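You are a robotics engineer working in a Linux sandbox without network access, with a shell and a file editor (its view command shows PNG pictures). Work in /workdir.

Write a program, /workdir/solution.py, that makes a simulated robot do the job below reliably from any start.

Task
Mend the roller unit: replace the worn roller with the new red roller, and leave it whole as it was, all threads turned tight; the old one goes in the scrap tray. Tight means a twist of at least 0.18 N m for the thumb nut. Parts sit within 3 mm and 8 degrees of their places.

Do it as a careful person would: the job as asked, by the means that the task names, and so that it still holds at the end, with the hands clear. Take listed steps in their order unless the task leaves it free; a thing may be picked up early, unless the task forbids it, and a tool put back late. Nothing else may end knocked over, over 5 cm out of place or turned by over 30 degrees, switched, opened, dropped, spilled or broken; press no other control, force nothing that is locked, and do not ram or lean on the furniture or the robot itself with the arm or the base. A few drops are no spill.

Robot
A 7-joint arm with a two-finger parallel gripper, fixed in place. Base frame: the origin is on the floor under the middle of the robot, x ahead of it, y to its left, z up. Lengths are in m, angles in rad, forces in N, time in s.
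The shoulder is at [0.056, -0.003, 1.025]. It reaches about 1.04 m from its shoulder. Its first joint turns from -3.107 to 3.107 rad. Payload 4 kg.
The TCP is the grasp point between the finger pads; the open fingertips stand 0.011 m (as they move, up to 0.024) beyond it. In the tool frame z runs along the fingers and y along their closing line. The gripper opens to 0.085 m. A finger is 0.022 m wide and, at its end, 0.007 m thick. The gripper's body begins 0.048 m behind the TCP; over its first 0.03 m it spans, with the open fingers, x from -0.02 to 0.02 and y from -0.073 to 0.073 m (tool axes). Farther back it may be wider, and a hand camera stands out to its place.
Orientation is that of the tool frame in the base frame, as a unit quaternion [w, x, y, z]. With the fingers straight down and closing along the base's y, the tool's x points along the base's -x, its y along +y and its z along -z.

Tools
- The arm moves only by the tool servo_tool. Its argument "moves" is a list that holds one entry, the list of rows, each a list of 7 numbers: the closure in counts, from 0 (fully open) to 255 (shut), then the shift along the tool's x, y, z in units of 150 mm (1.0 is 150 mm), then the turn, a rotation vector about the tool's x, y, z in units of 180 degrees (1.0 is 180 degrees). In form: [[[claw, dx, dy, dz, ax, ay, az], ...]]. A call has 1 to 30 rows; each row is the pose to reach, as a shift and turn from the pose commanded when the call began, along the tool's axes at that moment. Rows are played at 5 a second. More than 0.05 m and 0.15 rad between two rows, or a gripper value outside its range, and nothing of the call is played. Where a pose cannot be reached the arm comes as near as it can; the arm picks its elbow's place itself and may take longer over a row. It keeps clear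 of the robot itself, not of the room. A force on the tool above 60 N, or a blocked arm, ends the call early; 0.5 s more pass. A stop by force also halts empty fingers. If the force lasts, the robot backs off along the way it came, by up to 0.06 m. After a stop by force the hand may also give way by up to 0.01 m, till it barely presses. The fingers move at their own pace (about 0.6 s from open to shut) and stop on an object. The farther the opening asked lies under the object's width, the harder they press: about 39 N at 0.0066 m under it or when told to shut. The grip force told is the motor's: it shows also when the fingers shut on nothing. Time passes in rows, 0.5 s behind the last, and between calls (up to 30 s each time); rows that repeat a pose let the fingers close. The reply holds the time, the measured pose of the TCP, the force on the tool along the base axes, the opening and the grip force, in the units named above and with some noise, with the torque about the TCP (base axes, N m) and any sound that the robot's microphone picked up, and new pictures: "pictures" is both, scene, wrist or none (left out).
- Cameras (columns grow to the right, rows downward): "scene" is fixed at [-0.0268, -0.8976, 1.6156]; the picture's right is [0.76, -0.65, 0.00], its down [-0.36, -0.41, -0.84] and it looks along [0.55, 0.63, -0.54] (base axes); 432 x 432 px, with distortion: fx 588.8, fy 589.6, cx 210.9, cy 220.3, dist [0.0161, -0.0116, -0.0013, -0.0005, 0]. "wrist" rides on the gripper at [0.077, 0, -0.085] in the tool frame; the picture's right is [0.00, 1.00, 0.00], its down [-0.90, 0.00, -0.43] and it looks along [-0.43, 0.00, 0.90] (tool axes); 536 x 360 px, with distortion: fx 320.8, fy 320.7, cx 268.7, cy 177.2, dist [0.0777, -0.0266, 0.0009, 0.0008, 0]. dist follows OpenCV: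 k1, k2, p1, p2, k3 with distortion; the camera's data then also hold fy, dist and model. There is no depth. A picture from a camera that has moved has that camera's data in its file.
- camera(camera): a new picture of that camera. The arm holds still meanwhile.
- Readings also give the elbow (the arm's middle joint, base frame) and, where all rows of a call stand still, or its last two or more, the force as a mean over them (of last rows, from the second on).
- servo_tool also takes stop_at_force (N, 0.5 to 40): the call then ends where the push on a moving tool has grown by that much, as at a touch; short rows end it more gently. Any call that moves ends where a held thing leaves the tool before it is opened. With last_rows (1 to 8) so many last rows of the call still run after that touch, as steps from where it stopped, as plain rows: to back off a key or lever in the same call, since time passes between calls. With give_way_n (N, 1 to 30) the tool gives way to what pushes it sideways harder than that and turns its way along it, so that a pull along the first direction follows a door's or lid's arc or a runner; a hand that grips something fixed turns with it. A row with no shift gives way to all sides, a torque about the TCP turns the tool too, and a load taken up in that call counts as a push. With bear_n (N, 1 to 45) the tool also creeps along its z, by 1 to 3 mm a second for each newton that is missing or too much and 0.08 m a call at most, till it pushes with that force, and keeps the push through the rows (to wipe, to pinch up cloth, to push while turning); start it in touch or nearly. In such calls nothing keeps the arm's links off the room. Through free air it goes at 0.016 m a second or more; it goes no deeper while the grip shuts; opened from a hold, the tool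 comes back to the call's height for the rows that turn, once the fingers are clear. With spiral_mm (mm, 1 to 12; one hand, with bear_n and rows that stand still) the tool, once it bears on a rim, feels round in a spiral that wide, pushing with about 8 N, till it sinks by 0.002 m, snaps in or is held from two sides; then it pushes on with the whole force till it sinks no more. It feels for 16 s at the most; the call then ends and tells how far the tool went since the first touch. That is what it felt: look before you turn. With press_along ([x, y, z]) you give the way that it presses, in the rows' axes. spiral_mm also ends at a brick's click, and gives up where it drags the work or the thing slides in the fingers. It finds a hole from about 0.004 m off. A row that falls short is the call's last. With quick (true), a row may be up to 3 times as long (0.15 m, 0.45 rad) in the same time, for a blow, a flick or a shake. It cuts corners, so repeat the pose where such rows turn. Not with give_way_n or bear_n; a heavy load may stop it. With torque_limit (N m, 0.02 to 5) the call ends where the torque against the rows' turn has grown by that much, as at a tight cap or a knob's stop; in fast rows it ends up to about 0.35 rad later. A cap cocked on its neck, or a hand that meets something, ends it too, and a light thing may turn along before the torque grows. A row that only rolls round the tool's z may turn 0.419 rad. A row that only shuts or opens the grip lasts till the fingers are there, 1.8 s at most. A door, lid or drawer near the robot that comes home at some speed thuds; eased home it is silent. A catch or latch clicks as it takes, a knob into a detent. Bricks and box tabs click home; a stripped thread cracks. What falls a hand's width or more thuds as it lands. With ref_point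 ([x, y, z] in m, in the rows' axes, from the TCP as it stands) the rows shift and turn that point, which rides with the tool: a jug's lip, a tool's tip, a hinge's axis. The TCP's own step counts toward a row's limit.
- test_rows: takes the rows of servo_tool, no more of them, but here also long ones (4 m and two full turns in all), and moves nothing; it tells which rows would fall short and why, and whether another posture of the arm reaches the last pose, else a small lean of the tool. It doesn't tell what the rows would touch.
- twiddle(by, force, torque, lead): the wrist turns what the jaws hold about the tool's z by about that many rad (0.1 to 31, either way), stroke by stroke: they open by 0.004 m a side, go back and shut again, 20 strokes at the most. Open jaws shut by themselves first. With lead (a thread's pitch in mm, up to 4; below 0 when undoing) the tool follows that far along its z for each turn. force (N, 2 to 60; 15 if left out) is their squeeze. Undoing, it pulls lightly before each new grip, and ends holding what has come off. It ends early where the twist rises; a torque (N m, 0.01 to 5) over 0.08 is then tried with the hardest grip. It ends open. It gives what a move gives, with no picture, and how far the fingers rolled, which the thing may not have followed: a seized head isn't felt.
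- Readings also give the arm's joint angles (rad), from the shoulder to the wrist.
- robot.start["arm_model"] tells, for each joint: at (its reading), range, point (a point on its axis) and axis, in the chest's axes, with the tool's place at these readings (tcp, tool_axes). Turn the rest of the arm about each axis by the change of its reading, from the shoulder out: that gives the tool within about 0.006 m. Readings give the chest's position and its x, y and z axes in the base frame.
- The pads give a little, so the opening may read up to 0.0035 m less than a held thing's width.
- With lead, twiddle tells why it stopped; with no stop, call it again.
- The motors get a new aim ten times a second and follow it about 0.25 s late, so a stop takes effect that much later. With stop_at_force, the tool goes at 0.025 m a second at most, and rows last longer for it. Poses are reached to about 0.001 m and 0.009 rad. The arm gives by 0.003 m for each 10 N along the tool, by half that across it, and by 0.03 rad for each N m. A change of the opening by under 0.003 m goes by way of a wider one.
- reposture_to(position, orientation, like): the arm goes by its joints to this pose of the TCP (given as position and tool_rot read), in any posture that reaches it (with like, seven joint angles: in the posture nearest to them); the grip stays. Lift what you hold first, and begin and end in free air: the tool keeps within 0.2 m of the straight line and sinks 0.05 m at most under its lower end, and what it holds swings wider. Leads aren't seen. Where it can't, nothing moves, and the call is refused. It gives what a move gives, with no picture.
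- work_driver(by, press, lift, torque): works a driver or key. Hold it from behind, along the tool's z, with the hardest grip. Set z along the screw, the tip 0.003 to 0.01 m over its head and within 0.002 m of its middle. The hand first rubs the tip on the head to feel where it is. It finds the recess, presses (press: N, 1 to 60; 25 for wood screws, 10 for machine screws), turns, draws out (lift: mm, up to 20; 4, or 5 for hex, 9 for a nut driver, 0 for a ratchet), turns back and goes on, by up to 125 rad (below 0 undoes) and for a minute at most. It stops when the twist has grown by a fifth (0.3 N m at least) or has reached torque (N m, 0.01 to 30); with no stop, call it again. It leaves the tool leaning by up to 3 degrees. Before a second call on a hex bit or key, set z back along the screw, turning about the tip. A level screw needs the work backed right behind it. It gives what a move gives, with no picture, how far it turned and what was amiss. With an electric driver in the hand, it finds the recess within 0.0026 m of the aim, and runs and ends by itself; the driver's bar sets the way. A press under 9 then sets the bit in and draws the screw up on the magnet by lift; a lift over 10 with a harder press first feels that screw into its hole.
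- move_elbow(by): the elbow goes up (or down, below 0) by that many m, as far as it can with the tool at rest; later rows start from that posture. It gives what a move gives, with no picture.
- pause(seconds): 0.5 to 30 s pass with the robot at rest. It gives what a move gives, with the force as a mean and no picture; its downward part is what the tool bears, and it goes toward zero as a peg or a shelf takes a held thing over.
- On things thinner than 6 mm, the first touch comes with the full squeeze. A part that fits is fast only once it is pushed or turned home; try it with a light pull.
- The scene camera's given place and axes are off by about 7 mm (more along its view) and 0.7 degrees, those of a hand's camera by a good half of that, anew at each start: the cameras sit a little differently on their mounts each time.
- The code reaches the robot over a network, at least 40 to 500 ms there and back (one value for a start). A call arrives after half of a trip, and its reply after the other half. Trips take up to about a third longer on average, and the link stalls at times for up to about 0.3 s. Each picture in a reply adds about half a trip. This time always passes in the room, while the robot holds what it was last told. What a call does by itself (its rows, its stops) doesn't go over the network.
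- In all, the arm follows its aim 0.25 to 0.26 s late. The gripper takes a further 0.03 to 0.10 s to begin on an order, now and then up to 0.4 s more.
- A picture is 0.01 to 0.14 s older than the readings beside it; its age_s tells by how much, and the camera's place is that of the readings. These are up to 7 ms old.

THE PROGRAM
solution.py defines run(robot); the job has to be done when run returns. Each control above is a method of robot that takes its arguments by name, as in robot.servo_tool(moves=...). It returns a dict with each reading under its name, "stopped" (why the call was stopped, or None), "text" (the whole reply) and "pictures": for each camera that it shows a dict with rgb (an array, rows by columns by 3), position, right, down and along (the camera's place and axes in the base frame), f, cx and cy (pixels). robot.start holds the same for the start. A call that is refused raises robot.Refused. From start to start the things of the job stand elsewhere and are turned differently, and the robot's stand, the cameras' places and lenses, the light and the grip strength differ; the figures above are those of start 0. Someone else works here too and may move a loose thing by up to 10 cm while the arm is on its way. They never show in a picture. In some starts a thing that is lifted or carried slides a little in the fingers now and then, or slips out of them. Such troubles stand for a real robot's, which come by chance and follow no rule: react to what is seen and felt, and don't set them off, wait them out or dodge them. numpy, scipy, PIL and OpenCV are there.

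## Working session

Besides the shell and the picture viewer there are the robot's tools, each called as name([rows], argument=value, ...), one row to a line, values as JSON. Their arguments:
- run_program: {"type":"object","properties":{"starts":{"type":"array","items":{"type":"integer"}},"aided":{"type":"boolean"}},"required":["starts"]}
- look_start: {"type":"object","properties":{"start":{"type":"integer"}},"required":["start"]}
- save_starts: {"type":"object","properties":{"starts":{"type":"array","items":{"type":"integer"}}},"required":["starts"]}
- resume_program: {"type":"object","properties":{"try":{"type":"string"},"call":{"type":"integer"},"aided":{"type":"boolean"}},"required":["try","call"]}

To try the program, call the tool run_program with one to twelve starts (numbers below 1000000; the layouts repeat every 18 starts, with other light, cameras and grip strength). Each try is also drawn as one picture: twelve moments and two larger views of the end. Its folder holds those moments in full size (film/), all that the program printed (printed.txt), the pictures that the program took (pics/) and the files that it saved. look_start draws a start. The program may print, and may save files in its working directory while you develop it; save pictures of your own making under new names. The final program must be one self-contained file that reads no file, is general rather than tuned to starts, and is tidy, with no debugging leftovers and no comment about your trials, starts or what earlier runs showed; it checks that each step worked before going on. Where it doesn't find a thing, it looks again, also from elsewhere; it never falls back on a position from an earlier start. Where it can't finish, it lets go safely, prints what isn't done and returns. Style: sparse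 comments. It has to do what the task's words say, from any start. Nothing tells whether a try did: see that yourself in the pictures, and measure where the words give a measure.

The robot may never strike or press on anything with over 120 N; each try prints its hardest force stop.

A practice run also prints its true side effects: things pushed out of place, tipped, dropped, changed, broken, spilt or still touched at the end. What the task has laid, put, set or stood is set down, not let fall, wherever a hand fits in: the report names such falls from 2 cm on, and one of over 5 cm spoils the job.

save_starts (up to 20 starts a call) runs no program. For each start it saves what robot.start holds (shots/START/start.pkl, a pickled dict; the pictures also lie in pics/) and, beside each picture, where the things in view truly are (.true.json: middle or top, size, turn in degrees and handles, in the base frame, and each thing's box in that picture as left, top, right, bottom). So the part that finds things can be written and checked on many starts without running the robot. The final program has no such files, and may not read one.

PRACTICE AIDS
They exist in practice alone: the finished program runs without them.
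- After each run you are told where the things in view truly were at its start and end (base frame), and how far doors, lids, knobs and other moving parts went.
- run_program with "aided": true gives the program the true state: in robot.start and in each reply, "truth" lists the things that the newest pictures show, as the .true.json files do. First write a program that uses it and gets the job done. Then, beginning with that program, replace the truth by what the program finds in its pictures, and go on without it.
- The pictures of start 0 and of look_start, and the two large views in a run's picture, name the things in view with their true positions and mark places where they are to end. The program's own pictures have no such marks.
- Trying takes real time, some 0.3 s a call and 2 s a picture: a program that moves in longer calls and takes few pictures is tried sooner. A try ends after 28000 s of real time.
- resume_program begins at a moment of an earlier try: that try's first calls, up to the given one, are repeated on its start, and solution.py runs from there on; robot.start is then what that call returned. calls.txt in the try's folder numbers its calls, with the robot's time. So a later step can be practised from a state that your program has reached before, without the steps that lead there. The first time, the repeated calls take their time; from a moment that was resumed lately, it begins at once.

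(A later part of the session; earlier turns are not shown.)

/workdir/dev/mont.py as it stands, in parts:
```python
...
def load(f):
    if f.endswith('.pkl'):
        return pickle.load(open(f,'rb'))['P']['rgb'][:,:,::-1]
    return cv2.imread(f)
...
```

```bash
cd /workdir; head -c 29000 dev/src/5_job.py
```

```text
# ---------------------------------------------------------------- the job

BENCH_HEIGHT = 0.74     # a first guess; the bench is then felt
ATTEMPTS = 9
FOUND = 0.45            # evidence for a loose part
SEATED = 0.3            # evidence for a part on its studs, which hide some of it
TIGHT = 0.3             # N m; the task asks for 0.18 at least
PITCHES = (np.radians(-35), np.radians(55))


class Job:
    def __init__(self, robot):
        self.arm = Arm(robot)
        self.bench = Bench(BENCH_HEIGHT)
        self.nuts = [replace(NUT, name=f"{side} thumb nut", station=x, berth=(1.6 * x, 0.185))
                     for side, x in zip(("left", "right"), STUDS)]
        self.sleeves = [replace(SLEEVE, name=f"{side} spacer sleeve", station=x, berth=(1.55 * x, 0.125))
                        for side, x in zip(("left", "right"), STUDS)]
        self.guard = replace(GUARD, berth=(0.0, 0.21))
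        self.plate = replace(PLATE, berth=(0.0, 0.13))
        self.collar = replace(COLLAR, berth=(-0.14, 0.075))
        self.worn = replace(ROLLER, name="worn roller", colour="brown", berth=(0.0, 0.13))
        self.new = replace(ROLLER, berth=(0.0, 0.13))
        self.tray = replace(TRAY)
        self.bench.parts = [*self.nuts, *self.sleeves, self.guard, self.plate, self.collar,
                            self.worn, self.new, self.tray]
        self.carried, self.grip = None, None

    def steps(self):
        def strip(part):
            return f"take off the {part.name}", lambda: self.transfer(part, self.is_aside, self.park)

        def refit(part):
            return f"fit the {part.name}", lambda: self.transfer(part, self.is_seated, self.insert)

        def tighten(nut):
            return f"tighten the {nut.name}", lambda: self.tighten(nut)

        return [("find the unit, the tray and the red roller", self.survey),
                *map(strip, [*self.nuts, self.guard, *self.sleeves, self.plate]),
                ("tell which roller is worn", self.find_worn), strip(self.collar),
                ("put the worn roller in the scrap tray",
                 lambda: self.transfer(self.worn, self.is_in_tray, self.scrap)),
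                *map(refit, [self.new, self.collar, self.plate, *self.sleeves[::-1], self.guard, *self.nuts[::-1]]),
                *map(tighten, self.nuts),
                ("check the finished unit", self.inspect)]

    # ------------------------------------------------------------ getting about

    @property
    def held(self):
        return self.carried if self.arm.holding else None

    def hand_and_load(self):
        points = hand_points(max(self.arm.gap, self.arm.opening))
        return np.vstack([points, self.held.points(self.grip)]) if self.held else points

    def travel(self, goal):
        """Go to the goal, or as low over it as is safe, clearing everything on the way."""
        arm, bench = self.arm, self.bench
        start, end = arm.now, arm.state(goal)
        count = int(max(1, norm(end[:2] - start[:2]) / 0.02, norm(end[3:] - start[3:]) / 0.11)) + 2
        states, body = np.linspace(start, end, count), self.hand_and_load()
        points = np.array([arm.pose_of(state).out(body) for state in states])
        room = np.minimum(bench.headroom(points, 0.018, bench.obstacles(self.held)) - 0.008,
                          points[..., 2].min(1) - bench.level - 0.058)
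        heights = states[:, 2] + np.maximum(-room, 0)
        lowest = heights[-1]
        heights = np.max([heights, np.r_[heights[1:], 0], np.r_[0, heights[:-1]]], axis=0)
        states[:, 2] = np.minimum(np.maximum.accumulate(heights), np.maximum.accumulate(heights[::-1])[::-1])
        if arm.follow([*states, np.r_[end[:2], lowest, end[3:]]], 0.022 if self.held else 0.03):
            arm.follow([arm.now + np.r_[0.02 * UP, np.zeros(4)]], 0.005)
            raise Mishap("the hand met something on its way")

    def view_from(self, position, yaw):
        self.travel(Pose(position, tool_axes(yaw)))
        return self.arm.look()

    def view_of_unit(self, x, y, z, turned=0.0):
        return self.view_from(self.bench.unit.out([x, y, z]), self.bench.unit.heading + turned)

    def lower(self, goal, slack):
        """Sink towards the goal, slowly for the last of the slack. True if something is touched."""
        if self.arm.pose.p[2] > goal.p[2] + slack + 0.004 and self.arm.feel(goal.shifted(UP * slack), 4, 0.004):
            return True
        return self.arm.feel(goal, 3, 0.0015)

    # ------------------------------------------------------------ the survey

    def survey(self):
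        arm, bench = self.arm, self.bench
        arm.fingers(WIDEST)
        arm.unfold((0.52, 0.0, bench.level + 0.38))
        views = []
        for x, yaw in ((0.55, PI / 2), (0.66, 1.5 * PI)):
            for y in np.linspace(0.3, -0.54, 5) * np.sin(yaw):
                arm.follow([arm.state(Pose(vec(x, y, bench.level + 0.38), tool_axes(yaw)))], 0.035)
                views.append(arm.look())
            if self.find_unit(views) and self.find_loose(self.tray, views):
                break
        else:
            raise Trouble("the roller unit or the scrap tray is not to be seen")
        self.find_loose(self.new, views)
        bench.chart(views)
        self.feel_bench()
        views += self.calibrate(views)
        for part in (self.tray, self.new):
            self.find_loose(part, views)
        bench.chart(views)
        if not self.new.pose:
            self.new.pose, self.new.lost = bench.unit, True
            self.locate(self.new)

    def on_bare_bench(self, view, part, pose):
        """Tells a thing on the bench from its picture on the leaflet."""
        return view.share("bench", pose.out(part.contour(0.02))) > 0.4

    def find_unit(self, views):
        bench, found = self.bench, []
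        footprint = replace(GUARD, size=(0.129, 0.04, 0))
        for view in views:
            below = vec(*view.cam.p[:2], bench.level + GUARD.seat)
            for _, pose in sightings(view, self.guard, below + lattice(0.4, 0.004), 0.004)[:3]:
                rough = Pose(pose.p - UP * GUARD.seat, spin(pose.heading % PI))
                score, unit = view.align(unit_outline, rough, lattice(0.012, 0.001), np.linspace(-0.03, 0.03, 5))
                if score > 0.4 and self.on_bare_bench(view, footprint, unit):
                    found.append((score * view.sees(unit.out(footprint.contour(0))).mean(), unit))
        if found:
            self.place_unit(max(found, key=lambda item: item[0])[1])
        return bool(found)

    def place_unit(self, unit, rollers=SHAFTS):
        bench = self.bench
        bench.unit = unit
        bench.fixed = [Box(unit, *corners) for corners in FRAME + [block(0.012, 0.012, 0.085, x) for x in rollers]]
        for part in (*self.nuts, *self.sleeves, self.guard, self.plate):
            part.pose = bench.seat(part)

    def find_loose(self, part, views):
        step, found = 0.008, []
        for view in views:
            places = self.bench.places(part, view.cam.p, 0.45, step)
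            places = places[places[:, 2] < self.bench.level + 0.001]
            for score, pose in sightings(view, part, places, step, self.bench.obstacles(part))[:3]:
                if score > FOUND and self.on_bare_bench(view, part, pose):
                    found.append((score * view.sees(pose.out(part.contour(0))).mean(), pose))
        if found:
            part.pose = max(found, key=lambda item: item[0])[1]
        return bool(found)

    def feel_bench(self):
        arm, bench = self.arm, self.bench
        axes = tool_axes(bench.unit.heading)
        probe = Pose(UP * fingertip(0), axes)
        goal = probe.shifted(self.free_spot(self.sleeves[0], np.eye(3), [(probe, 0.03)]))
        arm.fingers(SHUT)
        self.travel(goal)
        if not self.lower(goal.shifted(-UP * 0.015), 0.025):
            raise Trouble("the bench is not where it seemed to be")
        arm.stay(8, bear_n=3)
        bench.level = arm.pose.p[2] - fingertip(0)
        arm.feel(arm.pose.shifted(UP * 0.06), 20, 0.005)
        arm.fingers(WIDEST)

    def calibrate(self, earlier):
        """Views from all round give the unit's place and the error of the camera's mount."""
        bench = self.bench
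        unit = Pose(vec(*bench.unit.p[:2], bench.level), bench.unit.R)
        views = [self.view_of_unit(*place) for place in ((-0.05, 0, 0.2), (0.088, 0, 0.165), (0, 0.02, 0.19, PI / 2),
                                                         (-0.088, 0, 0.165, PI), (0.05, 0, 0.2, PI))]
        mount = np.zeros(6)
        for _ in range(2):
            seen = [view.align(unit_outline, unit, lattice(0.016, 0.0006), np.linspace(-0.03, 0.03, 7))[1]
                    for view in views]
            slopes = np.vstack([np.c_[np.eye(2), -view.cam.R[:2]] for view in views] + [0.1 * np.eye(5)[2:]])
            shifts = np.concatenate([(pose.p - unit.p)[:2] for pose in seen] + [np.zeros(3)])
            solved = np.linalg.lstsq(slopes, shifts, rcond=None)[0]
            mount[:3] += solved[2:]
            unit = Pose(unit.p + vec(*solved[:2], 0), spin(np.median([pose.heading for pose in seen])))
            unit = fit(views, unit_outline, unit, (0.01, 0.01, 0.0003, 1e-6, 1e-6, 0.03),
                       reaches=(6, 4, 2.5, 1.5, 1.5), mount=mount)
            if min(view.support(unit_outline, unit) for view in views) > 0.7:
                break
        else:
            raise Trouble("the views of the unit do not agree")
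        self.arm.eye *= Pose(mount[:3], turn(mount[3:]))
        for view in earlier:
            view.correct(mount)
        bench.level = unit.p[2]
        self.place_unit(unit)
        return views

    def find_worn(self):
        bench = self.bench
        self.arm.fingers(WIDEST)
        for place in ((0.02, 0, 0.17), (-0.02, 0, 0.17, PI), (0, 0.02, 0.17, PI / 2)):
            view = self.view_of_unit(*place)
            rim = circle(0.0135, self.worn.seat + self.worn.size[2])[:, :3]
            brown = [view.share("brown", bench.unit.out(rim + vec(x, 0, 0))) for x in SHAFTS]
            if max(brown) > 0.5 and max(brown) - sorted(brown)[1] > 0.25:
                break
        else:
            raise Trouble("no roller looks worn")
        station = SHAFTS[int(np.argmax(brown))]
        del bench.fixed[len(FRAME) + SHAFTS.index(station)]
        self.worn.station = self.new.station = self.collar.station = station
        self.worn.pose, self.collar.pose = bench.seat(self.worn), bench.seat(self.collar)

    # ------------------------------------------------------------ finding a part

    def over_seat(self, part, within=0.003):
        seat = self.bench.seat(part)
        return part.upright and norm((part.pose.p - seat.p)[:2]) < within and part.pose.p[2] > seat.p[2] - 0.004

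    def is_seated(self, part):
        return self.over_seat(part) and part.pose.p[2] < self.bench.seat(part).p[2] + 0.002

    def is_aside(self, part):
        away = Box(self.bench.unit, *BASE).plan_distance(part.points(part.pose)).min()
        return part.upright and away > 0.02 and part.pose.p[2] < self.bench.level + 0.002

    def is_in_tray(self, part):
        floor = self.tray.boxes(self.tray.pose)[0]
        return floor.plan_distance(part.pose.out(UP * part.middle)) < -0.008

    def locate(self, part):
        """Bring the part's pose up to date; the open hand ends above it."""
        if self.over_seat(part, 0.03) and self.see_on_studs(part):
            return
        if not part.lost and not self.over_seat(part) and self.see_loose(part, part.pose):
            return
        part.lost, near, step = True, part.pose.p, 0.008 if part.round else 0.004
        for view in self.lookouts(near):
            places = self.bench.places(part, self.arm.pose.p, 0.3, step)
            for score, pose in sightings(view, part, places, step, self.bench.obstacles(part))[:2]:
                if score > 0.8 * FOUND and self.see_loose(part, pose):
                    return
        raise Trouble(f"the {part.name} is not to be found")

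    def lookouts(self, near):
        """Views of a place from three sides, then of the bench further and further from it."""
        bench = self.bench
        self.arm.fingers(WIDEST)
        spots = vec(*near[:2], bench.level + 0.2) + lattice(0.8, 0.15)
        spots = spots[(bench.bare_around(spots) > 0) | (norm((spots - near)[:, :2]) < 0.01)]
        for k, spot in enumerate(spots):
            for turned in (0, PI, PI / 2) if k == 0 else (PI * (k % 2),):
                goal = Pose(spot, tool_axes(bench.unit.heading + turned))
                if self.arm.reaches(goal):
                    self.travel(goal)
                    yield self.arm.look()

    def see_on_studs(self, part):
        """Look whether the part sits on its studs, at its seat or anywhere above it."""
        seat = self.bench.seat(part)
        rises = np.outer(np.arange(0, self.stud_top(part) - part.seat + 0.002, 0.0005), UP)
        self.arm.fingers(part.width + 0.014)
        for turned in (0, PI):
            grasp = self.grasp_pose(part, seat, seat.heading + turned)
            self.travel(grasp.shifted(UP * 0.035))
            view = self.arm.look()
            rough = [view.align(part.outline, seat.shifted(shift), rises) for shift in lattice(0.0008, 0.0007)]
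            pose = max(rough, key=lambda item: item[0] - 3 * (item[1].p[2] - seat.p[2]))[1]
            pose = fit([view], part.outline, Pose(vec(*seat.p[:2], pose.p[2]), seat.R),
                       (0.0002, 0.0002, 0.002, 1e-5, 1e-5, 0.003))
            if evidence(view, part, pose) > SEATED:
                part.pose, part.lost = pose, False
                return True
        return False

    def stud_top(self, part):
        return SHAFT_TOP if part.round and part.station in SHAFTS else STUD_TOP

    def see_loose(self, part, guess):
        """Look closely at the place where a loose part is thought to be."""
        bench, obstacles = self.bench, self.bench.obstacles(part)
        for _ in range(3):
            grasp, opening = self.choose_grasp(part, guess)
            self.arm.fingers(max(opening, 0.04))
            self.travel(grasp.shifted(UP * 0.03))
            view = self.arm.look()
            pose = view.align(part.outline, guess, lattice(0.005, 0.0006), blockers=obstacles)[1]
            pose = fit([view], part.outline, pose, SLIDING, blockers=obstacles)
            found = [(evidence(view, part, pose, obstacles), pose)]
            if found[0][0] < 0.65 or part.lost:
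                step = 0.008 if part.round else 0.004
                found += sightings(view, part, bench.places(part, guess.p, 0.025, step), step, obstacles)
            score, pose = max(found, key=lambda item: item[0])
            if score < FOUND:
                return False
            if not part.round:
                pose = Pose(pose.p, spin(part.pose.heading + wrap(pose.heading - part.pose.heading, PI)))
            if norm(pose.p - guess.p) < 0.008 and pose.R[:, 2] @ guess.R[:, 2] > 0.95:
                part.pose, part.lost = pose, False
                return True
            guess = pose
        return False

    # ------------------------------------------------------------ picking up

    def grasp_pose(self, part, pose, yaw, pitch=0.0, width=None, higher=0.0):
        axes, tip = tool_axes(yaw, pitch), fingertip(width or part.width)
        if pose.R[2, 2] > 0.9:
            return Pose(pose.p + UP * (part.tips + higher + tip), axes)
        middle = pose.out(UP * part.middle)
        height = part.size[0] if abs(pose.R[2, 2]) < 0.5 else part.size[2] / 2
        middle[2] = part.points(pose)[:, 2].min() + height
        ahead = -0.002 * np.sign(pitch)
        depth = (height - 0.0015 - higher - (0.011 - abs(ahead)) * abs(np.sin(pitch))) / np.cos(pitch)
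        return Pose(middle - axes @ vec(ahead, 0, tip - min(depth, 0.014)), axes)

    def choose_grasp(self, part, pose):
        """The grasp from above that keeps clearest of the neighbours, and its opening."""
        bench, obstacles = self.bench, self.bench.obstacles(part)
        if abs(pose.R[2, 2]) < 0.5:
            ways = [(pose.heading + k * PI / 2, part.width if k % 2 else part.size[2]) for k in (1, -1, 0, 2)]
        elif part.round:
            ways = [(bench.unit.heading + a, part.width) for a in sorted(np.arange(-12, 12) * PI / 12, key=abs)]
        else:
            ways = [(yaw, part.width) for yaw in sorted((pose.heading, pose.heading + PI),
                                                        key=lambda yaw: abs(wrap(yaw - bench.unit.heading)))]
        best = None
        for margin, spare, higher in ((0.01, 0.014, 0), (0.004, 0.012, 0), (0.002, 0.007, 0), (0.001, 0.005, 0.003),
                                      (0.001, 0.005, 0.4 * part.size[0] if part.round else 0.006)):
            for yaw, width in ways:
                grasp = self.grasp_pose(part, pose, yaw, 0.0, width, higher)
                if self.arm.reaches(grasp):
                    room = bench.headroom(grasp.out(hand_points(width + spare)), margin, obstacles)
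                    if room > 0.0005:
                        return grasp, width + spare
                    if best is None or room > best[0]:
                        best = (room, grasp, width + spare)
        if best is None:
            raise Trouble(f"the {part.name} is out of reach")
        return best[1:]

    def close_on(self, part, grasp, opening):
        arm = self.arm
        arm.fingers(opening)
        if norm((arm.pose.p - grasp.p)[:2]) > 0.004 or norm(rotvec_of(arm.pose.R.T @ grasp.R)) > 0.05:
            self.travel(grasp)
        if arm.feel(grasp.shifted(UP * 0.002), 6, 0.004):
            arm.feel(arm.pose.shifted(UP * 0.03), 20, 0.005)
            raise Mishap("the fingers met something on the way down")
        arm.settle(grasp)
        arm.fingers(SHUT)
        if not opening - 0.018 < arm.gap < opening - 0.002:
            arm.fingers(opening)
            raise Mishap("the fingers did not close on it")

    def take_hold(self, part, grasp):
        if part.round and not part.lying:
            part.pose = Pose(part.pose.p, spin(yaw_of(grasp.R) - part.pose.heading) @ part.pose.R)
        self.carried, self.grip = part, grasp.inverse() * part.pose
        self.grip.p += (grasp.p - self.arm.pose.p) @ grasp.R * vec(1, 0, 1)
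        self.arm.holding = self.arm.gap

    def pick(self, part):
        if not self.over_seat(part):
            grasp, opening = self.choose_grasp(part, part.pose)
            self.close_on(part, grasp, opening)
            self.take_hold(part, grasp)
            return self.lift(0.02)
        if part.is_nut:
            self.unscrew(part)
        else:
            grasp = self.grasp_pose(part, part.pose, self.bench.unit.heading)
            self.close_on(part, grasp, part.width + 0.014)
            self.take_hold(part, grasp)
        self.lift(self.bench.level + self.stud_top(part) + 0.008 - (self.arm.pose * self.grip).p[2])

    def lift(self, height):
        start = self.arm.pose
        for force in (8, 12, 16):
            if not self.arm.feel(start.shifted(UP * height), force, 0.004):
                return
        self.arm.feel(start, 5)
        self.arm.fingers(self.arm.gap + 0.012)
        raise Mishap("it does not lift off")

    # ------------------------------------------------------------ setting down

    def free_spot(self, part, axes, hands, shunned=()):
        """The spot nearest the part's berth with room for it and for these hand poses around it."""
        bench, obstacles = self.bench, self.bench.obstacles(part)
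        # The parts that are fitted again must leave the hand room as well.
        obstacles.append(Box(bench.unit, *block(0.104, 0.03, 0.126)))
        body = part.points(Pose(np.zeros(3), axes))
        body[:, 2] += 0.001 - body[:, 2].min()
        hand = np.vstack([pose.out(hand_points(opening)) for pose, opening in hands])
        spots = bench.unit.out([*part.berth, 0]) + lattice(0.45, 0.0125)
        for spot in spots[bench.bare_around(spots) > 0.04]:
            if (all(self.arm.reaches(pose.shifted(spot)) for pose, _ in hands)
                    and all(norm(spot - other) > 0.06 for other in shunned)
                    and Box(bench.unit, *BASE).plan_distance(body + spot).min() > 0.028
                    and bench.headroom(body + spot, 0.02, obstacles) > 0
                    and bench.headroom(hand + spot, 0.012, obstacles) > -0.001):
                return spot
        raise Trouble(f"there is no room for the {part.name}")

    def set_down(self, part, goal, level):
        """Lower the held part at the goal till it rests, and let go. False if something is in the way."""
        arm = self.arm
        self.travel(goal)
        goal = goal.shifted(UP * (level - goal.out(self.hand_and_load())[:, 2].min()))
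        touched = self.lower(goal.shifted(-UP * 0.008), 0.018)
        if not touched or arm.pose.p[2] > goal.p[2] + 0.018:
            arm.feel(arm.pose.shifted(UP * 0.03), 20, 0.005)
            return False
        part.pose = arm.pose * self.grip
        part.pose.R = min((spin(part.pose.heading) @ turn([k * PI / 2, 0, 0]) for k in range(4)),
                          key=lambda axes: norm(rotvec_of(axes.T @ part.pose.R)))
        part.pose.p[2] += level - part.points(part.pose)[:, 2].min()
        arm.fingers(arm.gap + 0.012)
        arm.feel(arm.pose.shifted(UP * 0.025), 15, 0.005)
        return True

    def park(self, part):
        bench, now = self.bench, self.arm.pose * self.grip
        heading = bench.unit.heading + (PI / 2 if part.lying else 0)
        level = spin(-part.pose.heading) @ part.pose.R
        for axes in (spin(heading) @ level, spin(heading + PI) @ level):
            hand = Pose(-axes[:, 2] * part.middle * vec(1, 1, 0), axes) * self.grip.inverse()
            if self.arm.reaches(hand.shifted(bench.unit.out([*part.berth, 0]))):
                break
        rest = Pose(-axes[:, 2] * part.middle * vec(1, 1, 0), axes)
        rest.p[2] -= part.points(rest)[:, 2].min()
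        hands = [(rest * self.grip.inverse(), self.arm.gap + 0.014)]
        if not part.upright:
            hands += [(self.grasp_pose(part, rest, bench.unit.heading, pitch), part.width + 0.014) for pitch in PITCHES]
        shunned = []
        for _ in range(3):
            shunned.append(self.free_spot(part, axes, hands, shunned))
            if self.set_down(part, hands[0][0].shifted(shunned[-1]), bench.level):
                return
        raise Trouble(f"the {part.name} cannot be set down")

    def stand_up(self, part):
        """Turn a fallen part by a quarter: grip it with the hand leaning one way, set it down leaning the other."""
        bench, opening = self.bench, part.width + 0.012
        yaw = bench.unit.heading
        if part.lying:
            yaw += wrap(part.pose.heading + PI / 2 - yaw, PI)
        pitches = PITCHES if (turn(spin(yaw)[:, 1] * PI / 2) @ part.pose.R)[2, 2] > -0.5 else PITCHES[::-1]
        grasp, upended = (self.grasp_pose(part, part.pose, yaw, pitch) for pitch in pitches)
        hand = np.vstack([pose.out(hand_points(opening)) for pose in (grasp, upended)])
        if (abs(yaw - bench.unit.heading) > 0.5 or part.points(part.pose)[:, 2].min() > bench.level + 0.002
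                or bench.headroom(hand, 0.006, bench.obstacles(part)) < 0):
            self.pick(part)
            return self.park(part)
        self.close_on(part, grasp, opening)
        self.take_hold(part, grasp)
        self.lift(0.02)
        if not self.set_down(part, upended, bench.level):
            raise Mishap("there is no room to stand it up")

    def scrap(self, part):
        bench, tray = self.bench, self.tray
        for view in self.tray_views():
            places = bench.places(tray, tray.pose.p, 0.15, 0.008)
            found = sightings(view, tray, places, 0.008, bench.obstacles(tray)[:len(bench.fixed)])
            if found and found[0][0] > FOUND and view.sees(found[0][1].out(tray.contour(0))).mean() > 0.7:
                tray.pose = found[0][1]
                break
        else:
            raise Trouble("the scrap tray is not to be found")
        # The fingers open along the tray's length.
        yaws = [tray.pose.heading + side * PI / 2 for side in (-1, 1)]
        yaw = min(yaws, key=lambda yaw: abs(wrap(yaw - self.arm.middle_yaw(tray.pose.p))))
        goal = Pose(tray.pose.p + UP * (TRAY_FLOOR + 0.05), tool_axes(yaw))
        if not self.set_down(part, goal, bench.level + TRAY_FLOOR):
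            raise Mishap("it does not go into the tray")

    def tray_views(self):
        heading = self.bench.unit.heading
        for x, y, turned in ((0, 0, 0), (-0.08, 0, 0), (0.08, 0, 0), (0, 0, PI), (0, 0.08, PI / 2)):
            yield self.view_from(self.tray.pose.p + self.bench.unit.R @ vec(x, y, 0.19), heading + turned)

    # ------------------------------------------------------------ fitting

    def gauge(self, part):
        """Look how the part sits in the fingers. True if it has not slid."""
        arm = self.arm
        view, expected = arm.look(), arm.pose * self.grip
        tilt = 0.03 if part.size[0] > 0.015 else 0.002
        middle = Pose(UP * part.middle, np.eye(3))
        pose = fit([view], part.outline, expected, (0.002, 0.0003, 0.0001, 0.002, tilt, 0.004), axes=arm.pose.R,
                   reaches=(4, 2.5, 1.5))
        if evidence(view, part, pose) < 0.35:
            return False
        slid = norm((pose * middle).p - (expected * middle).p)
        if slid > 0.0015 or abs(rotvec_of(expected.R.T @ pose.R)[1]) > 0.04:
            return False
        self.grip = arm.pose.inverse() * pose
        return True

    def insert(self, part):
        arm, bench = self.arm, self.bench
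        seat = bench.seat(part)
        if part.is_nut:
            seat.R = spin(arm.middle_yaw(seat.p) + SWING)
        top = bench.level + self.stud_top(part)
        self.travel(seat * self.grip.inverse())
        if not self.gauge(part):
            raise Mishap("it has slid in the fingers")
        goal = seat * self.grip.inverse()
        arm.settle(goal.shifted(UP * (top + 0.004 - seat.p[2])))
        rest = THREAD_LENGTH if part.is_nut else 0.0
        for spiral in (2.5, 4, None):
            touched = arm.feel(goal.shifted(UP * (rest - 0.004)), 5, 0.001 if part.is_nut else 0.002)
            if arm.pose.p[2] - goal.p[2] < rest + (0.002 if part.is_nut else 0.003):
                break
            if spiral is None:
                arm.feel(goal.shifted(UP * (top + 0.008 - seat.p[2])), 20, 0.004)
                raise Mishap("it does not go onto its studs")
            arm.stay(2, bear_n=8, spiral_mm=spiral)
        if part.is_nut:
            self.screw_on(part)
        else:
            arm.fingers(part.width + 0.014)
        part.pose = bench.seat(part)

    # ------------------------------------------------------------ the nuts

    def nut_comes_away(self):
        """A light pull: a nut on its thread stops the hand at once."""
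        start = self.arm.pose
        self.arm.feel(start.shifted(UP * 0.009), 6, 0.001)
        return self.arm.pose.p[2] - start.p[2] > 0.006

    def nut_grasp(self, nut, side):
        seat = self.bench.seat(nut)
        pose = Pose(vec(*seat.p[:2], nut.pose.p[2]), seat.R)
        return self.grasp_pose(nut, pose, self.arm.middle_yaw(seat.p) + side * SWING)

    def wind_back(self, nut, side):
        """Let go of the nut, and turn the open hand to one end of the wrist's swing."""
        self.arm.holding = 0.0
        self.arm.roll(self.arm.middle_yaw(nut.pose.p) + side * SWING, nut.width + 0.012)
        self.arm.follow([self.arm.state(self.nut_grasp(nut, side))])

    def unscrew(self, nut):
        arm, rise = self.arm, THREAD_PITCH * SWING / PI
        highest = self.bench.seat(nut).p[2] + THREAD_LENGTH
        self.close_on(nut, self.nut_grasp(nut, -1), nut.width + 0.014)
        for _ in range(16):
            arm.roll(arm.middle_yaw(nut.pose.p) + SWING, SHUT, rise)
            if arm.gap < 0.8 * nut.width:
                raise Mishap("the fingers lost the nut")
            nut.pose.p[2] = min(nut.pose.p[2] + rise, highest)
            self.take_hold(nut, self.nut_grasp(nut, 1))
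            if self.nut_comes_away():
                return
            self.wind_back(nut, -1)
        raise Trouble(f"the {nut.name} does not come off")

    def screw_on(self, nut):
        arm, sink = self.arm, THREAD_PITCH * SWING / PI
        seat, middle = self.bench.seat(nut), arm.middle_yaw(arm.pose.p)
        start = arm.pose
        for _ in range(3):
            arm.roll(middle - SWING, SHUT, bear_n=5, torque_limit=0.25)
            if not self.nut_comes_away():
                break
            arm.roll(middle + SWING, SHUT)
            arm.settle(start.shifted(UP * 0.005))
            arm.feel(start.shifted(-UP * 0.003), 5, 0.001)
        else:
            raise Mishap("it does not take to its thread")
        nut.pose = seat.shifted(UP * (THREAD_LENGTH - sink))
        for _ in 
```

```bash
cd /workdir; tail -c +28900 dev/src/5_job.py; echo ------; cat dev/tools.py dev/mont.py; echo -----; cat dev/base.py
```

```text
t take to its thread")
        nut.pose = seat.shifted(UP * (THREAD_LENGTH - sink))
        for _ in range(12):
            self.wind_back(nut, 1)
            if arm.roll(middle - SWING, nut.width - 0.003, -sink, torque_limit=0.12):
                break
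            nut.pose.p[2] = max(nut.pose.p[2] - sink, seat.p[2])
        arm.fingers(nut.width + 0.014)

    def tighten(self, nut):
        """Turn the nut till it resists with the full twist, and again from a fresh grip."""
        arm, grasp = self.arm, self.nut_grasp(nut, 0)
        arm.fingers(nut.width + 0.014)
        self.travel(grasp)
        if arm.feel(grasp, 6, 0.004):
            raise Trouble(f"the fingers do not go over the {nut.name}")
        firm = 0
        for _ in range(6):
            self.wind_back(nut, 0)
            arm.settle(grasp)
            stopped, reply = arm.twiddle(by=6, force=15, torque=TIGHT, lead=1000 * THREAD_PITCH)
            firm = firm + 1 if "rose to the torque" in str(stopped) else 0
            if firm == 2:
                return
        raise Trouble(f"the {nut.name} does not get tight")

    # ------------------------------------------------------------ putting it together

    def transfer(self, part, arrived, deliver):
        """Look, then do what the part needs next, till it is seen where it belongs."""
        for _ in range(ATTEMPTS):
            try:
                if self.held:
                    self.park(part)
                self.locate(part)
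                if arrived(part):
                    return
                if part.upright or deliver == self.scrap:
                    self.pick(part)
                    deliver(part)
                else:
                    self.stand_up(part)
            except Mishap as mishap:
                print(f"{part.name}: {mishap}")
                if self.carried and not self.held and self.arm.opening == SHUT:
                    part.pose, part.lost = Pose((self.arm.pose * self.grip).p, spin(part.pose.heading)), True
        raise Trouble(f"the {part.name} did not get there in {ATTEMPTS} attempts")

    def inspect(self):
        self.arm.fingers(self.arm.gap + 0.004)
        self.travel(self.arm.pose.shifted(UP * 0.05))
        self.arm.fingers(WIDEST)
        for place in ((0, 0.02, 0.19, PI / 2), (0, 0, 0.2), (0, 0, 0.2, PI)):
            if self.view_of_unit(*place).support(unit_outline, self.bench.unit) > 0.6:
                return
        raise Trouble("the unit does not look as it did")

    def withdraw(self):
        """Set down whatever is held, and take the hand clear."""
        arm = self.arm
        try:
            if self.held:
                self.park(self.held)
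        except (Trouble, arm.robot.Refused):
            if self.held:
                arm.feel(Pose(vec(*arm.pose.p[:2], self.bench.level), arm.pose.R), 3, 0.003)
        arm.fingers(max(arm.opening, min(arm.gap + 0.012, WIDEST)))
        arm.feel(Pose(vec(*arm.pose.p[:2], max(arm.pose.p[2], self.bench.level + 0.3)), arm.pose.R), 20, 0.005)


def run(robot):
    job = Job(robot)
    steps = job.steps()
    try:
        while steps:
            steps[0][1]()
            print("done:", steps.pop(0)[0])
    except (Trouble, robot.Refused) as trouble:
        print("Stopped:", trouble)
        print("Not done:", "; ".join(name for name, _ in steps))
    job.withdraw()
------
import pickle, glob, os, time
for _f in sorted(glob.glob('/workdir/dev/src/*.py')): exec(compile(open(_f).read(), _f, 'exec'))
def load(f, mount=None):
    d = pickle.load(open(f, 'rb'))
    T = Pose(d['p'], d['R'])
    eye = mount if isinstance(mount, Pose) else Pose(*d['eye']) if 'eye' in d else T.inverse() * camera_pose(d['P'])
    v = View(d['P'], T, d.get('gap', 0.085), eye)
    v.truth = d.get('truth'); v.name = os.path.basename(f)[:-4]; v.extra = d; v.rgb = d['P']['rgb'].astype(np.float32); v.tool = Pose(d['p'], d['R']); v.gap = d.get('gap')
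    return v
def overlay(v, items, sc=3, crop=None, blockers=(), text=''):
    im = cv2.resize(np.clip((v.rgb / 255) ** 0.8 * 255, 0, 255).astype(np.uint8)[:, :, ::-1], None, fx=sc, fy=sc, interpolation=cv2.INTER_CUBIC)
    for outline, pose in items:
        for u in v.trace(outline, pose, blockers)[1]:
            cv2.circle(im, tuple(int(round(t * 4)) for t in (u + 0.5) * sc - 0.5), 4, (255, 0, 255), -1, cv2.LINE_AA, 2)
    if crop is not None:
        u = (v.project(crop[0]) * sc).astype(int); h = int(crop[1] * sc)
        im = cv2.copyMakeBorder(im, 2000, 2000, 2000, 2000, 0)[u[1] + 2000 - h:u[1] + 2000 + h, u[0] + 2000 - h:u[0] + 2000 + h].copy()
    cv2.putText(im, v.name + ' ' + text, (3, 12), 0, 0.4, (0, 255, 255), 1)
    return im
def sheet(ims, cols, out='/tmp/b.png'):
    h = max(i.shape[0] for i in ims); w = max(i.shape[1] for i in ims); rows = -(-len(ims) // cols)
    M = np.zeros((rows * h, cols * w, 3), np.uint8)
    for k, i in enumerate(ims): M[(k // cols) * h:(k // cols) * h + i.shape[0], (k % cols) * w:(k % cols) * w + i.shape[1]] = i
    cv2.imwrite(out, M)
import sys, pickle, cv2, numpy as np
def load(f):
    if f.endswith('.pkl'):
        return pickle.load(open(f,'rb'))['P']['rgb'][:,:,::-1]
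    return cv2.imread(f)
out, cols, sc = sys.argv[1], int(sys.argv[2]), float(sys.argv[3])
ims=[cv2.resize(load(f),None,fx=sc,fy=sc,interpolation=cv2.INTER_CUBIC) for f in sys.argv[4:]]
h=max(i.shape[0] for i in ims); w=max(i.shape[1] for i in ims)
rows=-(-len(ims)//cols)
M=np.zeros((rows*h,cols*w,3),np.uint8)
for k,i in enumerate(ims):
    i=i.copy(); cv2.putText(i,sys.argv[4+k].split('/')[-1][:-4],(4,14),0,0.5,(255,0,255),1)
    M[(k//cols)*h:(k//cols)*h+i.shape[0],(k%cols)*w:(k%cols)*w+i.shape[1]]=i
cv2.imwrite(out,M)
-----
import numpy as np, cv2, pickle
from scipy.spatial.transform import Rotation as Rot
PI = np.pi

def quat_R(q):
    return Rot.from_quat([q[1], q[2], q[3], q[0]]).as_matrix()

def down(yaw=0.0, pitch=0.0):
    return Rot.from_euler('z', yaw).as_matrix() @ Rot.from_euler('y', -pitch).as_matrix() @ np.diag([-1., 1., -1.])

def tip(gap):
    return float(np.interp(gap, [0, .016, .032, .0566, .085], [.0239, .0242, .0233, .0198, .011]))

def counts(gap):
    return float(np.clip(255 * (1 - gap / 0.0855), 0, 255))

class Arm:
    def __init__(s, robot):
        s.r = robot; s.take(robot.start); s.n = 0
        s.claw = 255 if robot.start['grasp_force'] > 5 else counts(s.gap)
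    def take(s, rep):
        s.rep = rep; s.p = np.array(rep['position'], float); s.R = quat_R(rep['tool_rot'])
        s.F = np.array(rep['contact_force']); s.gap = rep['finger_gap']
        y = np.arctan2(-s.R[0, 1], s.R[1, 1]); ref = rep['joint angles'][6] + PI
        s.yaw = ref + (y - ref + PI) % (2 * PI) - PI
        return rep
    def log(s, tag=''):
        r = s.rep
        e = Rot.from_matrix(s.R @ down(s.yaw).T).as_rotvec()
        print(tag, 't', r['clock'], 'p', r['position'], 'yaw %.4f tilt %.4f %.4f' % (s.yaw, e[0], e[1]), 'F', r.get('mean force', r['contact_force']), 'M', r['moment'], 'gap', r['finger_gap'], r['grasp_force'], 'stop', r['stopped'])
    def play(s, rows, **kw):
        return s.take(s.r.servo_tool(moves=[[[float(x) for x in r] for r in rows]], **kw))
    def go(s, p, yaw=None, step=0.04, hold=0, pitch=0.0, **kw):
        yaw = s.yaw if yaw is None else yaw
        p = np.array(p, float)
        while True:
            tilt0 = Rot.from_matrix(down(s.yaw).T @ s.R).as_rotvec(); tilt1 = Rot.from_matrix(down(yaw).T @ down(yaw, pitch)).as_rotvec()
            n = int(max(1, np.ceil(np.linalg.norm(p - s.p) / step), np.ceil(np.hypot(yaw - s.yaw, np.linalg.norm(tilt1 - tilt0)) / 0.135)))
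            rows = []
            for k in range(1, n + 1):
                f = k / n
                Rk = down(s.yaw + f * (yaw - s.yaw)) @ Rot.from_rotvec(tilt0 + f * (tilt1 - tilt0)).as_matrix()
                rows.append([s.claw, *(s.R.T @ (p - s.p) * f / 0.15), *(Rot.from_matrix(s.R.T @ Rk).as_rotvec() / PI)])
            last = n + hold <= 30 and abs(yaw - s.yaw) < 3.0
            s.play(rows + [rows[-1]] * hold if last else rows[:min(21, n - 1)], **kw)
            if last or s.rep['stopped']: return s.rep
    def fine(s, p, yaw, tol=0.0003, atol=0.004, n=5):
        for k in range(n):
            s.go(p, yaw)
            if np.linalg.norm((s.p - p)[:2]) < tol and abs(s.yaw - yaw) < atol: break
    def grip(s, claw, **kw):
        s.claw = claw
        return s.play([[claw, 0, 0, 0, 0, 0, 0]] * 2, **kw)
    def pic(s, name=None, cam='wrist'):
        rep = s.r.camera(camera=cam)
        P = rep['pictures'][cam]
        if name:
            pickle.dump(dict(P=P, p=s.p, R=s.R, gap=s.gap, truth=rep.get('truth'), rep={k: v for k, v in rep.items() if k not in ('pictures', 'truth')}), open(name + '.pkl', 'wb'))
        return P
```

View /workdir/start0/pics/000_scene.png

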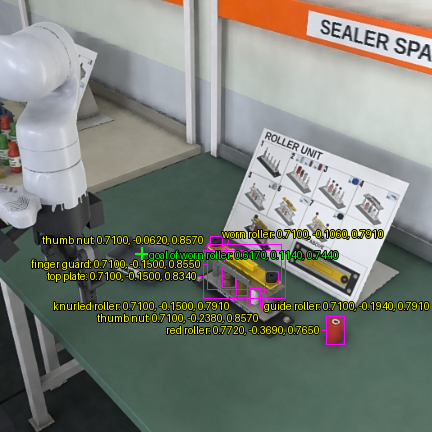

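```bash
cd /workdir; cat dev/e6.py; ls runs/006_start3 runs/007_start3 | head -120; cat shots/0/*.json 2>/dev/null | head -5; ls shots/0 shots/0/pics
```

```text
import sys
def run(robot):
    a = Arm(robot); real = sys.stdout; out = open('log.txt', 'w'); sys.stdout = out
    t_end = robot.start['clock'] + 520
    play0 = a.play
    def play(rows, **kw):
        if a.rep['clock'] > t_end: raise RuntimeError('budget')
        out.flush(); return play0(rows, **kw)
    a.play = play
    n = np.array([0.6593, 0.0387, 0.877])
    def roll(by, claw, step=0.41, pre=0, dz=0, **kw):
        k = int(np.ceil(abs(by) / step)); a.claw = claw
        a.play([[claw, 0, 0, 0, 0, 0, 0]] * pre + [[claw, 0, 0, dz * (i + 1) / k / 0.15, 0, 0, -by * (i + 1) / k / PI] for i in range(k)], **kw)
    def truth(name):
        a.pic(name); print(name, [(t['centre'], t['yaw'], t['tilt']) for t in pickle.load(open(name + '.pkl', 'rb'))['truth'] if t['name'] == 'thumb nut'])
    def pull():
        z = a.p[2]; a.go(a.p + [0, 0, 0.008], step=0.001, stop_at_force=6); a.log('pull rose %.4f' % (a.p[2] - z))
        return a.p[2] - z > 0.005
    try:
        for i, off in enumerate((0.002, 0.001, 0.0)):
            q = n + [off, 0, 0]
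            a.fine([q[0], q[1], 0.893], 5.6, n=3); a.log('over %.4f' % off)
            a.go([q[0], q[1], 0.876], 5.6, step=0.001, stop_at_force=3); a.log('touch'); truth('touch%d' % i)
            try:
                roll(-5.2, 255, bear_n=5, torque_limit=0.2); a.log('turn bear'); print(a.rep['text'][-260:])
            except robot.Refused as e:
                print('refused', e); a.go(a.p - [0, 0, 0.0015]); roll(-5.2, 255, torque_limit=0.2); a.log('turn')
            truth('turned%d' % i)
            z = a.p[2]
            if pull(): continue
            if off == 0: break
            a.go([a.p[0], a.p[1], z]); roll(5.2, 255, dz=-0.0008); a.log('undo')
            if pull(): continue
            roll(0.4 - a.yaw, counts(0.038), pre=1); a.go([n[0], n[1], z + 0.0008], 0.4); roll(5.2, 255, pre=1, dz=-0.0008); a.log('undo2')
            if not pull(): break
        z = z
        for s in range(9):
            roll(5.6 - a.yaw, counts(0.038), pre=1); z = max(n[2], z - 0.0008); a.go([n[0], n[1], z], 5.6)
            roll(-5.2, counts(0.0245), pre=1, dz=0.0006, torque_limit=0.12); a.log('doup')
            if a.rep['stopped']: break
        truth('rundown')
        roll(3.5 - a.yaw, counts(0.038), pre=1); a.fine(n, 3.5, n=2); a.grip(255); a.log('regrip'); truth('regrip')
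        for i in range(30):
            roll(-0.03, 255); a.take(robot.pause(seconds=0.5)); a.log('  inc'); print('     ', a.rep.get('mean moment'), [k for k in a.rep if 'mean' in k])
            if abs(a.rep['moment'][2]) > 0.42: break
        truth('tight'); a.grip(counts(0.038)); a.log('open'); truth('tight_open')
        a.grip(255); a.log('regrip')
        for i in range(10):
            roll(0.03, 255); a.log('  dec')
        roll(1.0, 255); a.grip(counts(0.038)); a.fine(n, 3.5, n=2); truth('loose')
        a.take(robot.twiddle(by=6, force=15, torque=0.3, lead=1.0)); print(a.rep['text']); a.claw = counts(a.gap); truth('twiddled')
        a.fine(n, 3.5, n=2); a.grip(255); a.log('regrip')
        for i in range(10):
            roll(-0.03, 255); a.log('  inc')
            if abs(a.rep['moment'][2]) > 0.42: break
        truth('tight2'); a.grip(counts(0.04)); a.go(a.p + [0, 0, 0.04])
    finally:
        sys.stdout = real; out.close()
runs/006_start3:
001_overA.pkl
002_overB.pkl
003_overC.pkl
004_cal.pkl
005_cal.pkl
006_cal.pkl
007_cal.pkl
008_held_nut.pkl
009_held_nut.pkl
010_above_guard.pkl
011_held_guard.pkl
012_above_sleeveA.pkl
013_held_sleeveA.pkl
014_above_sleeveB.pkl
015_held_sleeveB.pkl
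016_above_plate.pkl
017_held_plate.pkl
018_above_collar.pkl
019_held_collar.pkl
020_above_worn.pkl
021_held_worn.pkl
022_tray.pkl
023_far_red.pkl
024_above_red.pkl
025_held_red.pkl
026_over_red.pkl
027_seated_red.pkl
028_far_collar.pkl
029_far_collar.pkl
030_above_collar.pkl
031_held_collar.pkl
032_over_collar.pkl
033_seated_collar.pkl
034_far_plate.pkl
035_far_plate.pkl
036_above_plate.pkl
037_held_plate.pkl
038_over_plate.pkl
039_seated_plate.pkl
040_far_sleeveA.pkl
041_far_sleeveA.pkl
042_above_sleeveA.pkl
043_held_sleeveA.pkl
044_over_sleeveA.pkl
045_stuck_sleeveA.pkl
046_seated_sleeveA.pkl
047_far_sleeveB.pkl
048_far_sleeveB.pkl
049_above_sleeveB.pkl
050_held_sleeveB.pkl
051_over_sleeveB.pkl
052_lost_sleeveB.pkl
053_far_sleeveB.pkl
054_far_sleeveB.pkl
055_far_sleeveB.pkl
056_above_sleeveB.pkl
057_far_sleeveB.pkl
058_far_sleeveB.pkl
059_far_sleeveB.pkl
060_above_sleeveB.pkl
061_far_sleeveB.pkl
062_far_sleeveB.pkl
063_far_sleeveB.pkl
064_above_sleeveB.pkl
065_far_sleeveB.pkl
066_far_sleeveB.pkl
067_far_sleeveB.pkl
068_above_sleeveB.pkl
069_far_sleeveB.pkl
070_far_sleeveB.pkl
calls.txt
film
film.png
log.txt
lostscene_52.pkl
pics
printed.txt
solution.py

runs/007_start3:
calls.txt
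film
film.png
log.txt
loose.pkl
pics
printed.txt
regrip.pkl
rundown.pkl
solution.py
tight.pkl
tight2.pkl
tight_open.pkl
touch0.pkl
touch1.pkl
touch2.pkl
turned0.pkl
turned1.pkl
turned2.pkl
twiddled.pkl
shots/0:
pics
start.pkl

shots/0/pics:
000_scene.json
000_scene.png
000_scene.true.json
000_wrist.json
000_wrist.png
000_wrist.true.json
```

```bash
cd /workdir; python3 -c "
import json,pickle
d=json.load(open('shots/0/pics/000_scene.true.json'))
for t in (d if isinstance(d,list) else d.get('things',d)): print(t)
s=pickle.load(open('shots/0/start.pkl','rb'))
print({k:v for k,v in s.items() if k not in ('pictures','truth')})
print({k:v for k,v in s['pictures']['wrist'].items() if k!='rgb'})
"; python3 dev/mont.py /tmp/a.png 3 1 runs/006_start3/00[1-7]*.pkl runs/006_start3/022_tray.pkl runs/006_start3/023_far_red.pkl; head -30 runs/006_start3/calls.txt | cut -c1-250
```

```text
{'name': 'red roller', 'centre': [0.772, -0.369, 0.765], 'size': [0.032, 0.031, 0.05], 'yaw': 7.0, 'tilt': 0, 'foot_top_z': [0.74, 0.79], 'box': [326, 316, 344, 344]}
{'name': 'knurled roller', 'centre': [0.71, -0.15, 0.791], 'size': [0.024, 0.023, 0.05], 'yaw': -90.0, 'tilt': 0, 'foot_top_z': [0.766, 0.816], 'box': [236, 279, 247, 295]}
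{'name': 'guide roller', 'centre': [0.71, -0.194, 0.791], 'size': [0.022, 0.021, 0.05], 'yaw': -90.0, 'tilt': 0, 'foot_top_z': [0.766, 0.816], 'box': [250, 288, 260, 305]}
{'name': 'top plate', 'centre': [0.71, -0.15, 0.834], 'size': [0.204, 0.056, 0.017], 'yaw': -90.0, 'tilt': 0, 'foot_top_z': [0.826, 0.843], 'box': [203, 250, 285, 298]}
{'name': 'finger guard', 'centre': [0.71, -0.15, 0.855], 'size': [0.204, 0.034, 0.02], 'yaw': -90.0, 'tilt': 0, 'foot_top_z': [0.845, 0.865], 'box': [207, 244, 281, 289]}
{'name': 'thumb nut', 'centre': [0.71, -0.062, 0.857], 'size': [0.028, 0.027, 0.017], 'yaw': -90.0, 'tilt': 0, 'foot_top_z': [0.849, 0.866], 'box': [210, 236, 222, 247]}
{'name': 'thumb nut', 'centre': [0.71, -0.238, 0.857], 'size': [0.028, 0.027, 0.017], 'yaw': -90.0, 'tilt': 0, 'foot_top_z': [0.849, 0.866], 'box': [265, 271, 278, 283]}
{'name': 'worn roller', 'centre': [0.71, -0.106, 0.791], 'size': [0.032, 0.031, 0.05], 'yaw': -90.0, 'tilt': 0, 'foot_top_z': [0.766, 0.816], 'box': [222, 269, 235, 287]}
{'name': 'unit scrap', 'top': [0.617, 0.114, 0.744], 'size': [0.134, 0.104], 'yaw': -71.0}
{'stopped': None, 'text': 'clock: 0.0\nposition: [0.2462, -0.2844, 1.1123]\ntool_rot: [0.0, 0.0, 1.0, 0.0]\ncontact_force: [0.7, 0.0, -0.5]\nmoment: [-0.01, -0.01, 0.03]\nfinger_gap: 0.0851\ngrasp_force: 0.0\njoint angles: [-0.949, 0.061, 0.049, 1.581, -0.003, 1.497, -2.143]\nelbow: [0.0707, -0.0244, 1.4457]\nchest position: [-0.0, -0.0001, 1.0247]\nchest axes: [[1.0, 0.0, 0.0], [0.0, 1.0, 0.0], [0.0, 0.0, 1.0]]', 'clock': 0.0, 'position': [0.2462, -0.2844, 1.1123], 'tool_rot': [0.0, 0.0, 1.0, 0.0], 'contact_force': [0.7, 0.0, -0.5], 'moment': [-0.01, -0.01, 0.03], 'finger_gap': 0.0851, 'grasp_force': 0.0, 'joint angles': [-0.949, 0.061, 0.049, 1.581, -0.003, 1.497, -2.143], 'elbow':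 [0.0707, -0.0244, 1.4457], 'chest position': [-0.0, -0.0001, 1.0247], 'chest axes': [[1.0, 0.0, 0.0], [0.0, 1.0, 0.0], [0.0, 0.0, 1.0]], 'arm_model': {'at': [-0.94963, 0.06161, 0.04922, 1.58197, -0.00314, 1.49819, -2.14274], 'range': [[-3.05433, 3.05433], [-2.19911, 2.19911], [-3.05433, 3.05433], [0.03491, 2.53073], [-3.05433, 3.05433], [-2.04204, 2.04204], [-3.05433, 3.05433]], 'point': [[0.06, 0.0, -0.1284], [0.0556, -0.0031, 0.0], [0.058, -0.0174, 0.21], [0.0709, -0.0245, 0.4199], [0.1888, -0.1958, 0.4048], [0.2461, -0.2845, 0.3971], [0.2463, -0.2844, 0.2296]], 'axis': [[0.0, 0.0, 1.0], [0.8132, 0.582, 0.0], [-0.0359, 0.0501, -0.9981], [0.8407, 0.5415, -0.003], [-0.5399, 0.8386, 0.0726], [0.8408, 0.5413, 0.0001], [0.0, 0.0, 1.0]], 'slides': [False, False, False, False, False, False, False], 'tcp': [0.2463, -0.2844, 0.0876], 'tool_axes': [[-1.0, 0.0001, 0.0], [0.0001, 1.0, 0.0], [0.0, 0.0, -1.0]]}}
{'position': array([ 0.1703, -0.2843,  1.1971]), 'right': array([7.0e-04, 1.0e+00, 1.7e-03]), 'down': array([ 0.9024, -0.0013,  0.4309]), 'along': array([ 0.4309,  0.0012, -0.9024]), 'f': 320.8, 'cx': 268.7, 'cy': 177.2, 'fy': 320.7, 'dist': array([ 0.0777, -0.0266,  0.0009,  0.0008,  0.    ]), 'model': 'radial', 'age_s': 0.05}
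1 12.6 s reposture_to
2 12.7 s camera
3 15.2 s servo_tool
4 15.2 s camera
5 19.1 s servo_tool
6 19.1 s camera
7 22.5 s servo_tool
8 22.6 s camera
9 24.3 s servo_tool
10 24.4 s camera
11 27.6 s servo_tool
12 27.7 s camera
13 30.9 s servo_tool
14 31.0 s camera
15 35.9 s servo_tool
16 38.7 s servo_tool
17 39.5 s servo_tool
18 40.3 s servo_tool
19 46.0 s servo_tool
20 51.4 s servo_tool
21 52.2 s servo_tool
22 57.5 s servo_tool
23 63.0 s servo_tool
24 63.8 s servo_tool
25 69.5 s servo_tool
26 75.0 s servo_tool
27 75.8 s servo_tool
28 81.3 s servo_tool
29 86.9 s servo_tool
30 87.7 s servo_tool
```

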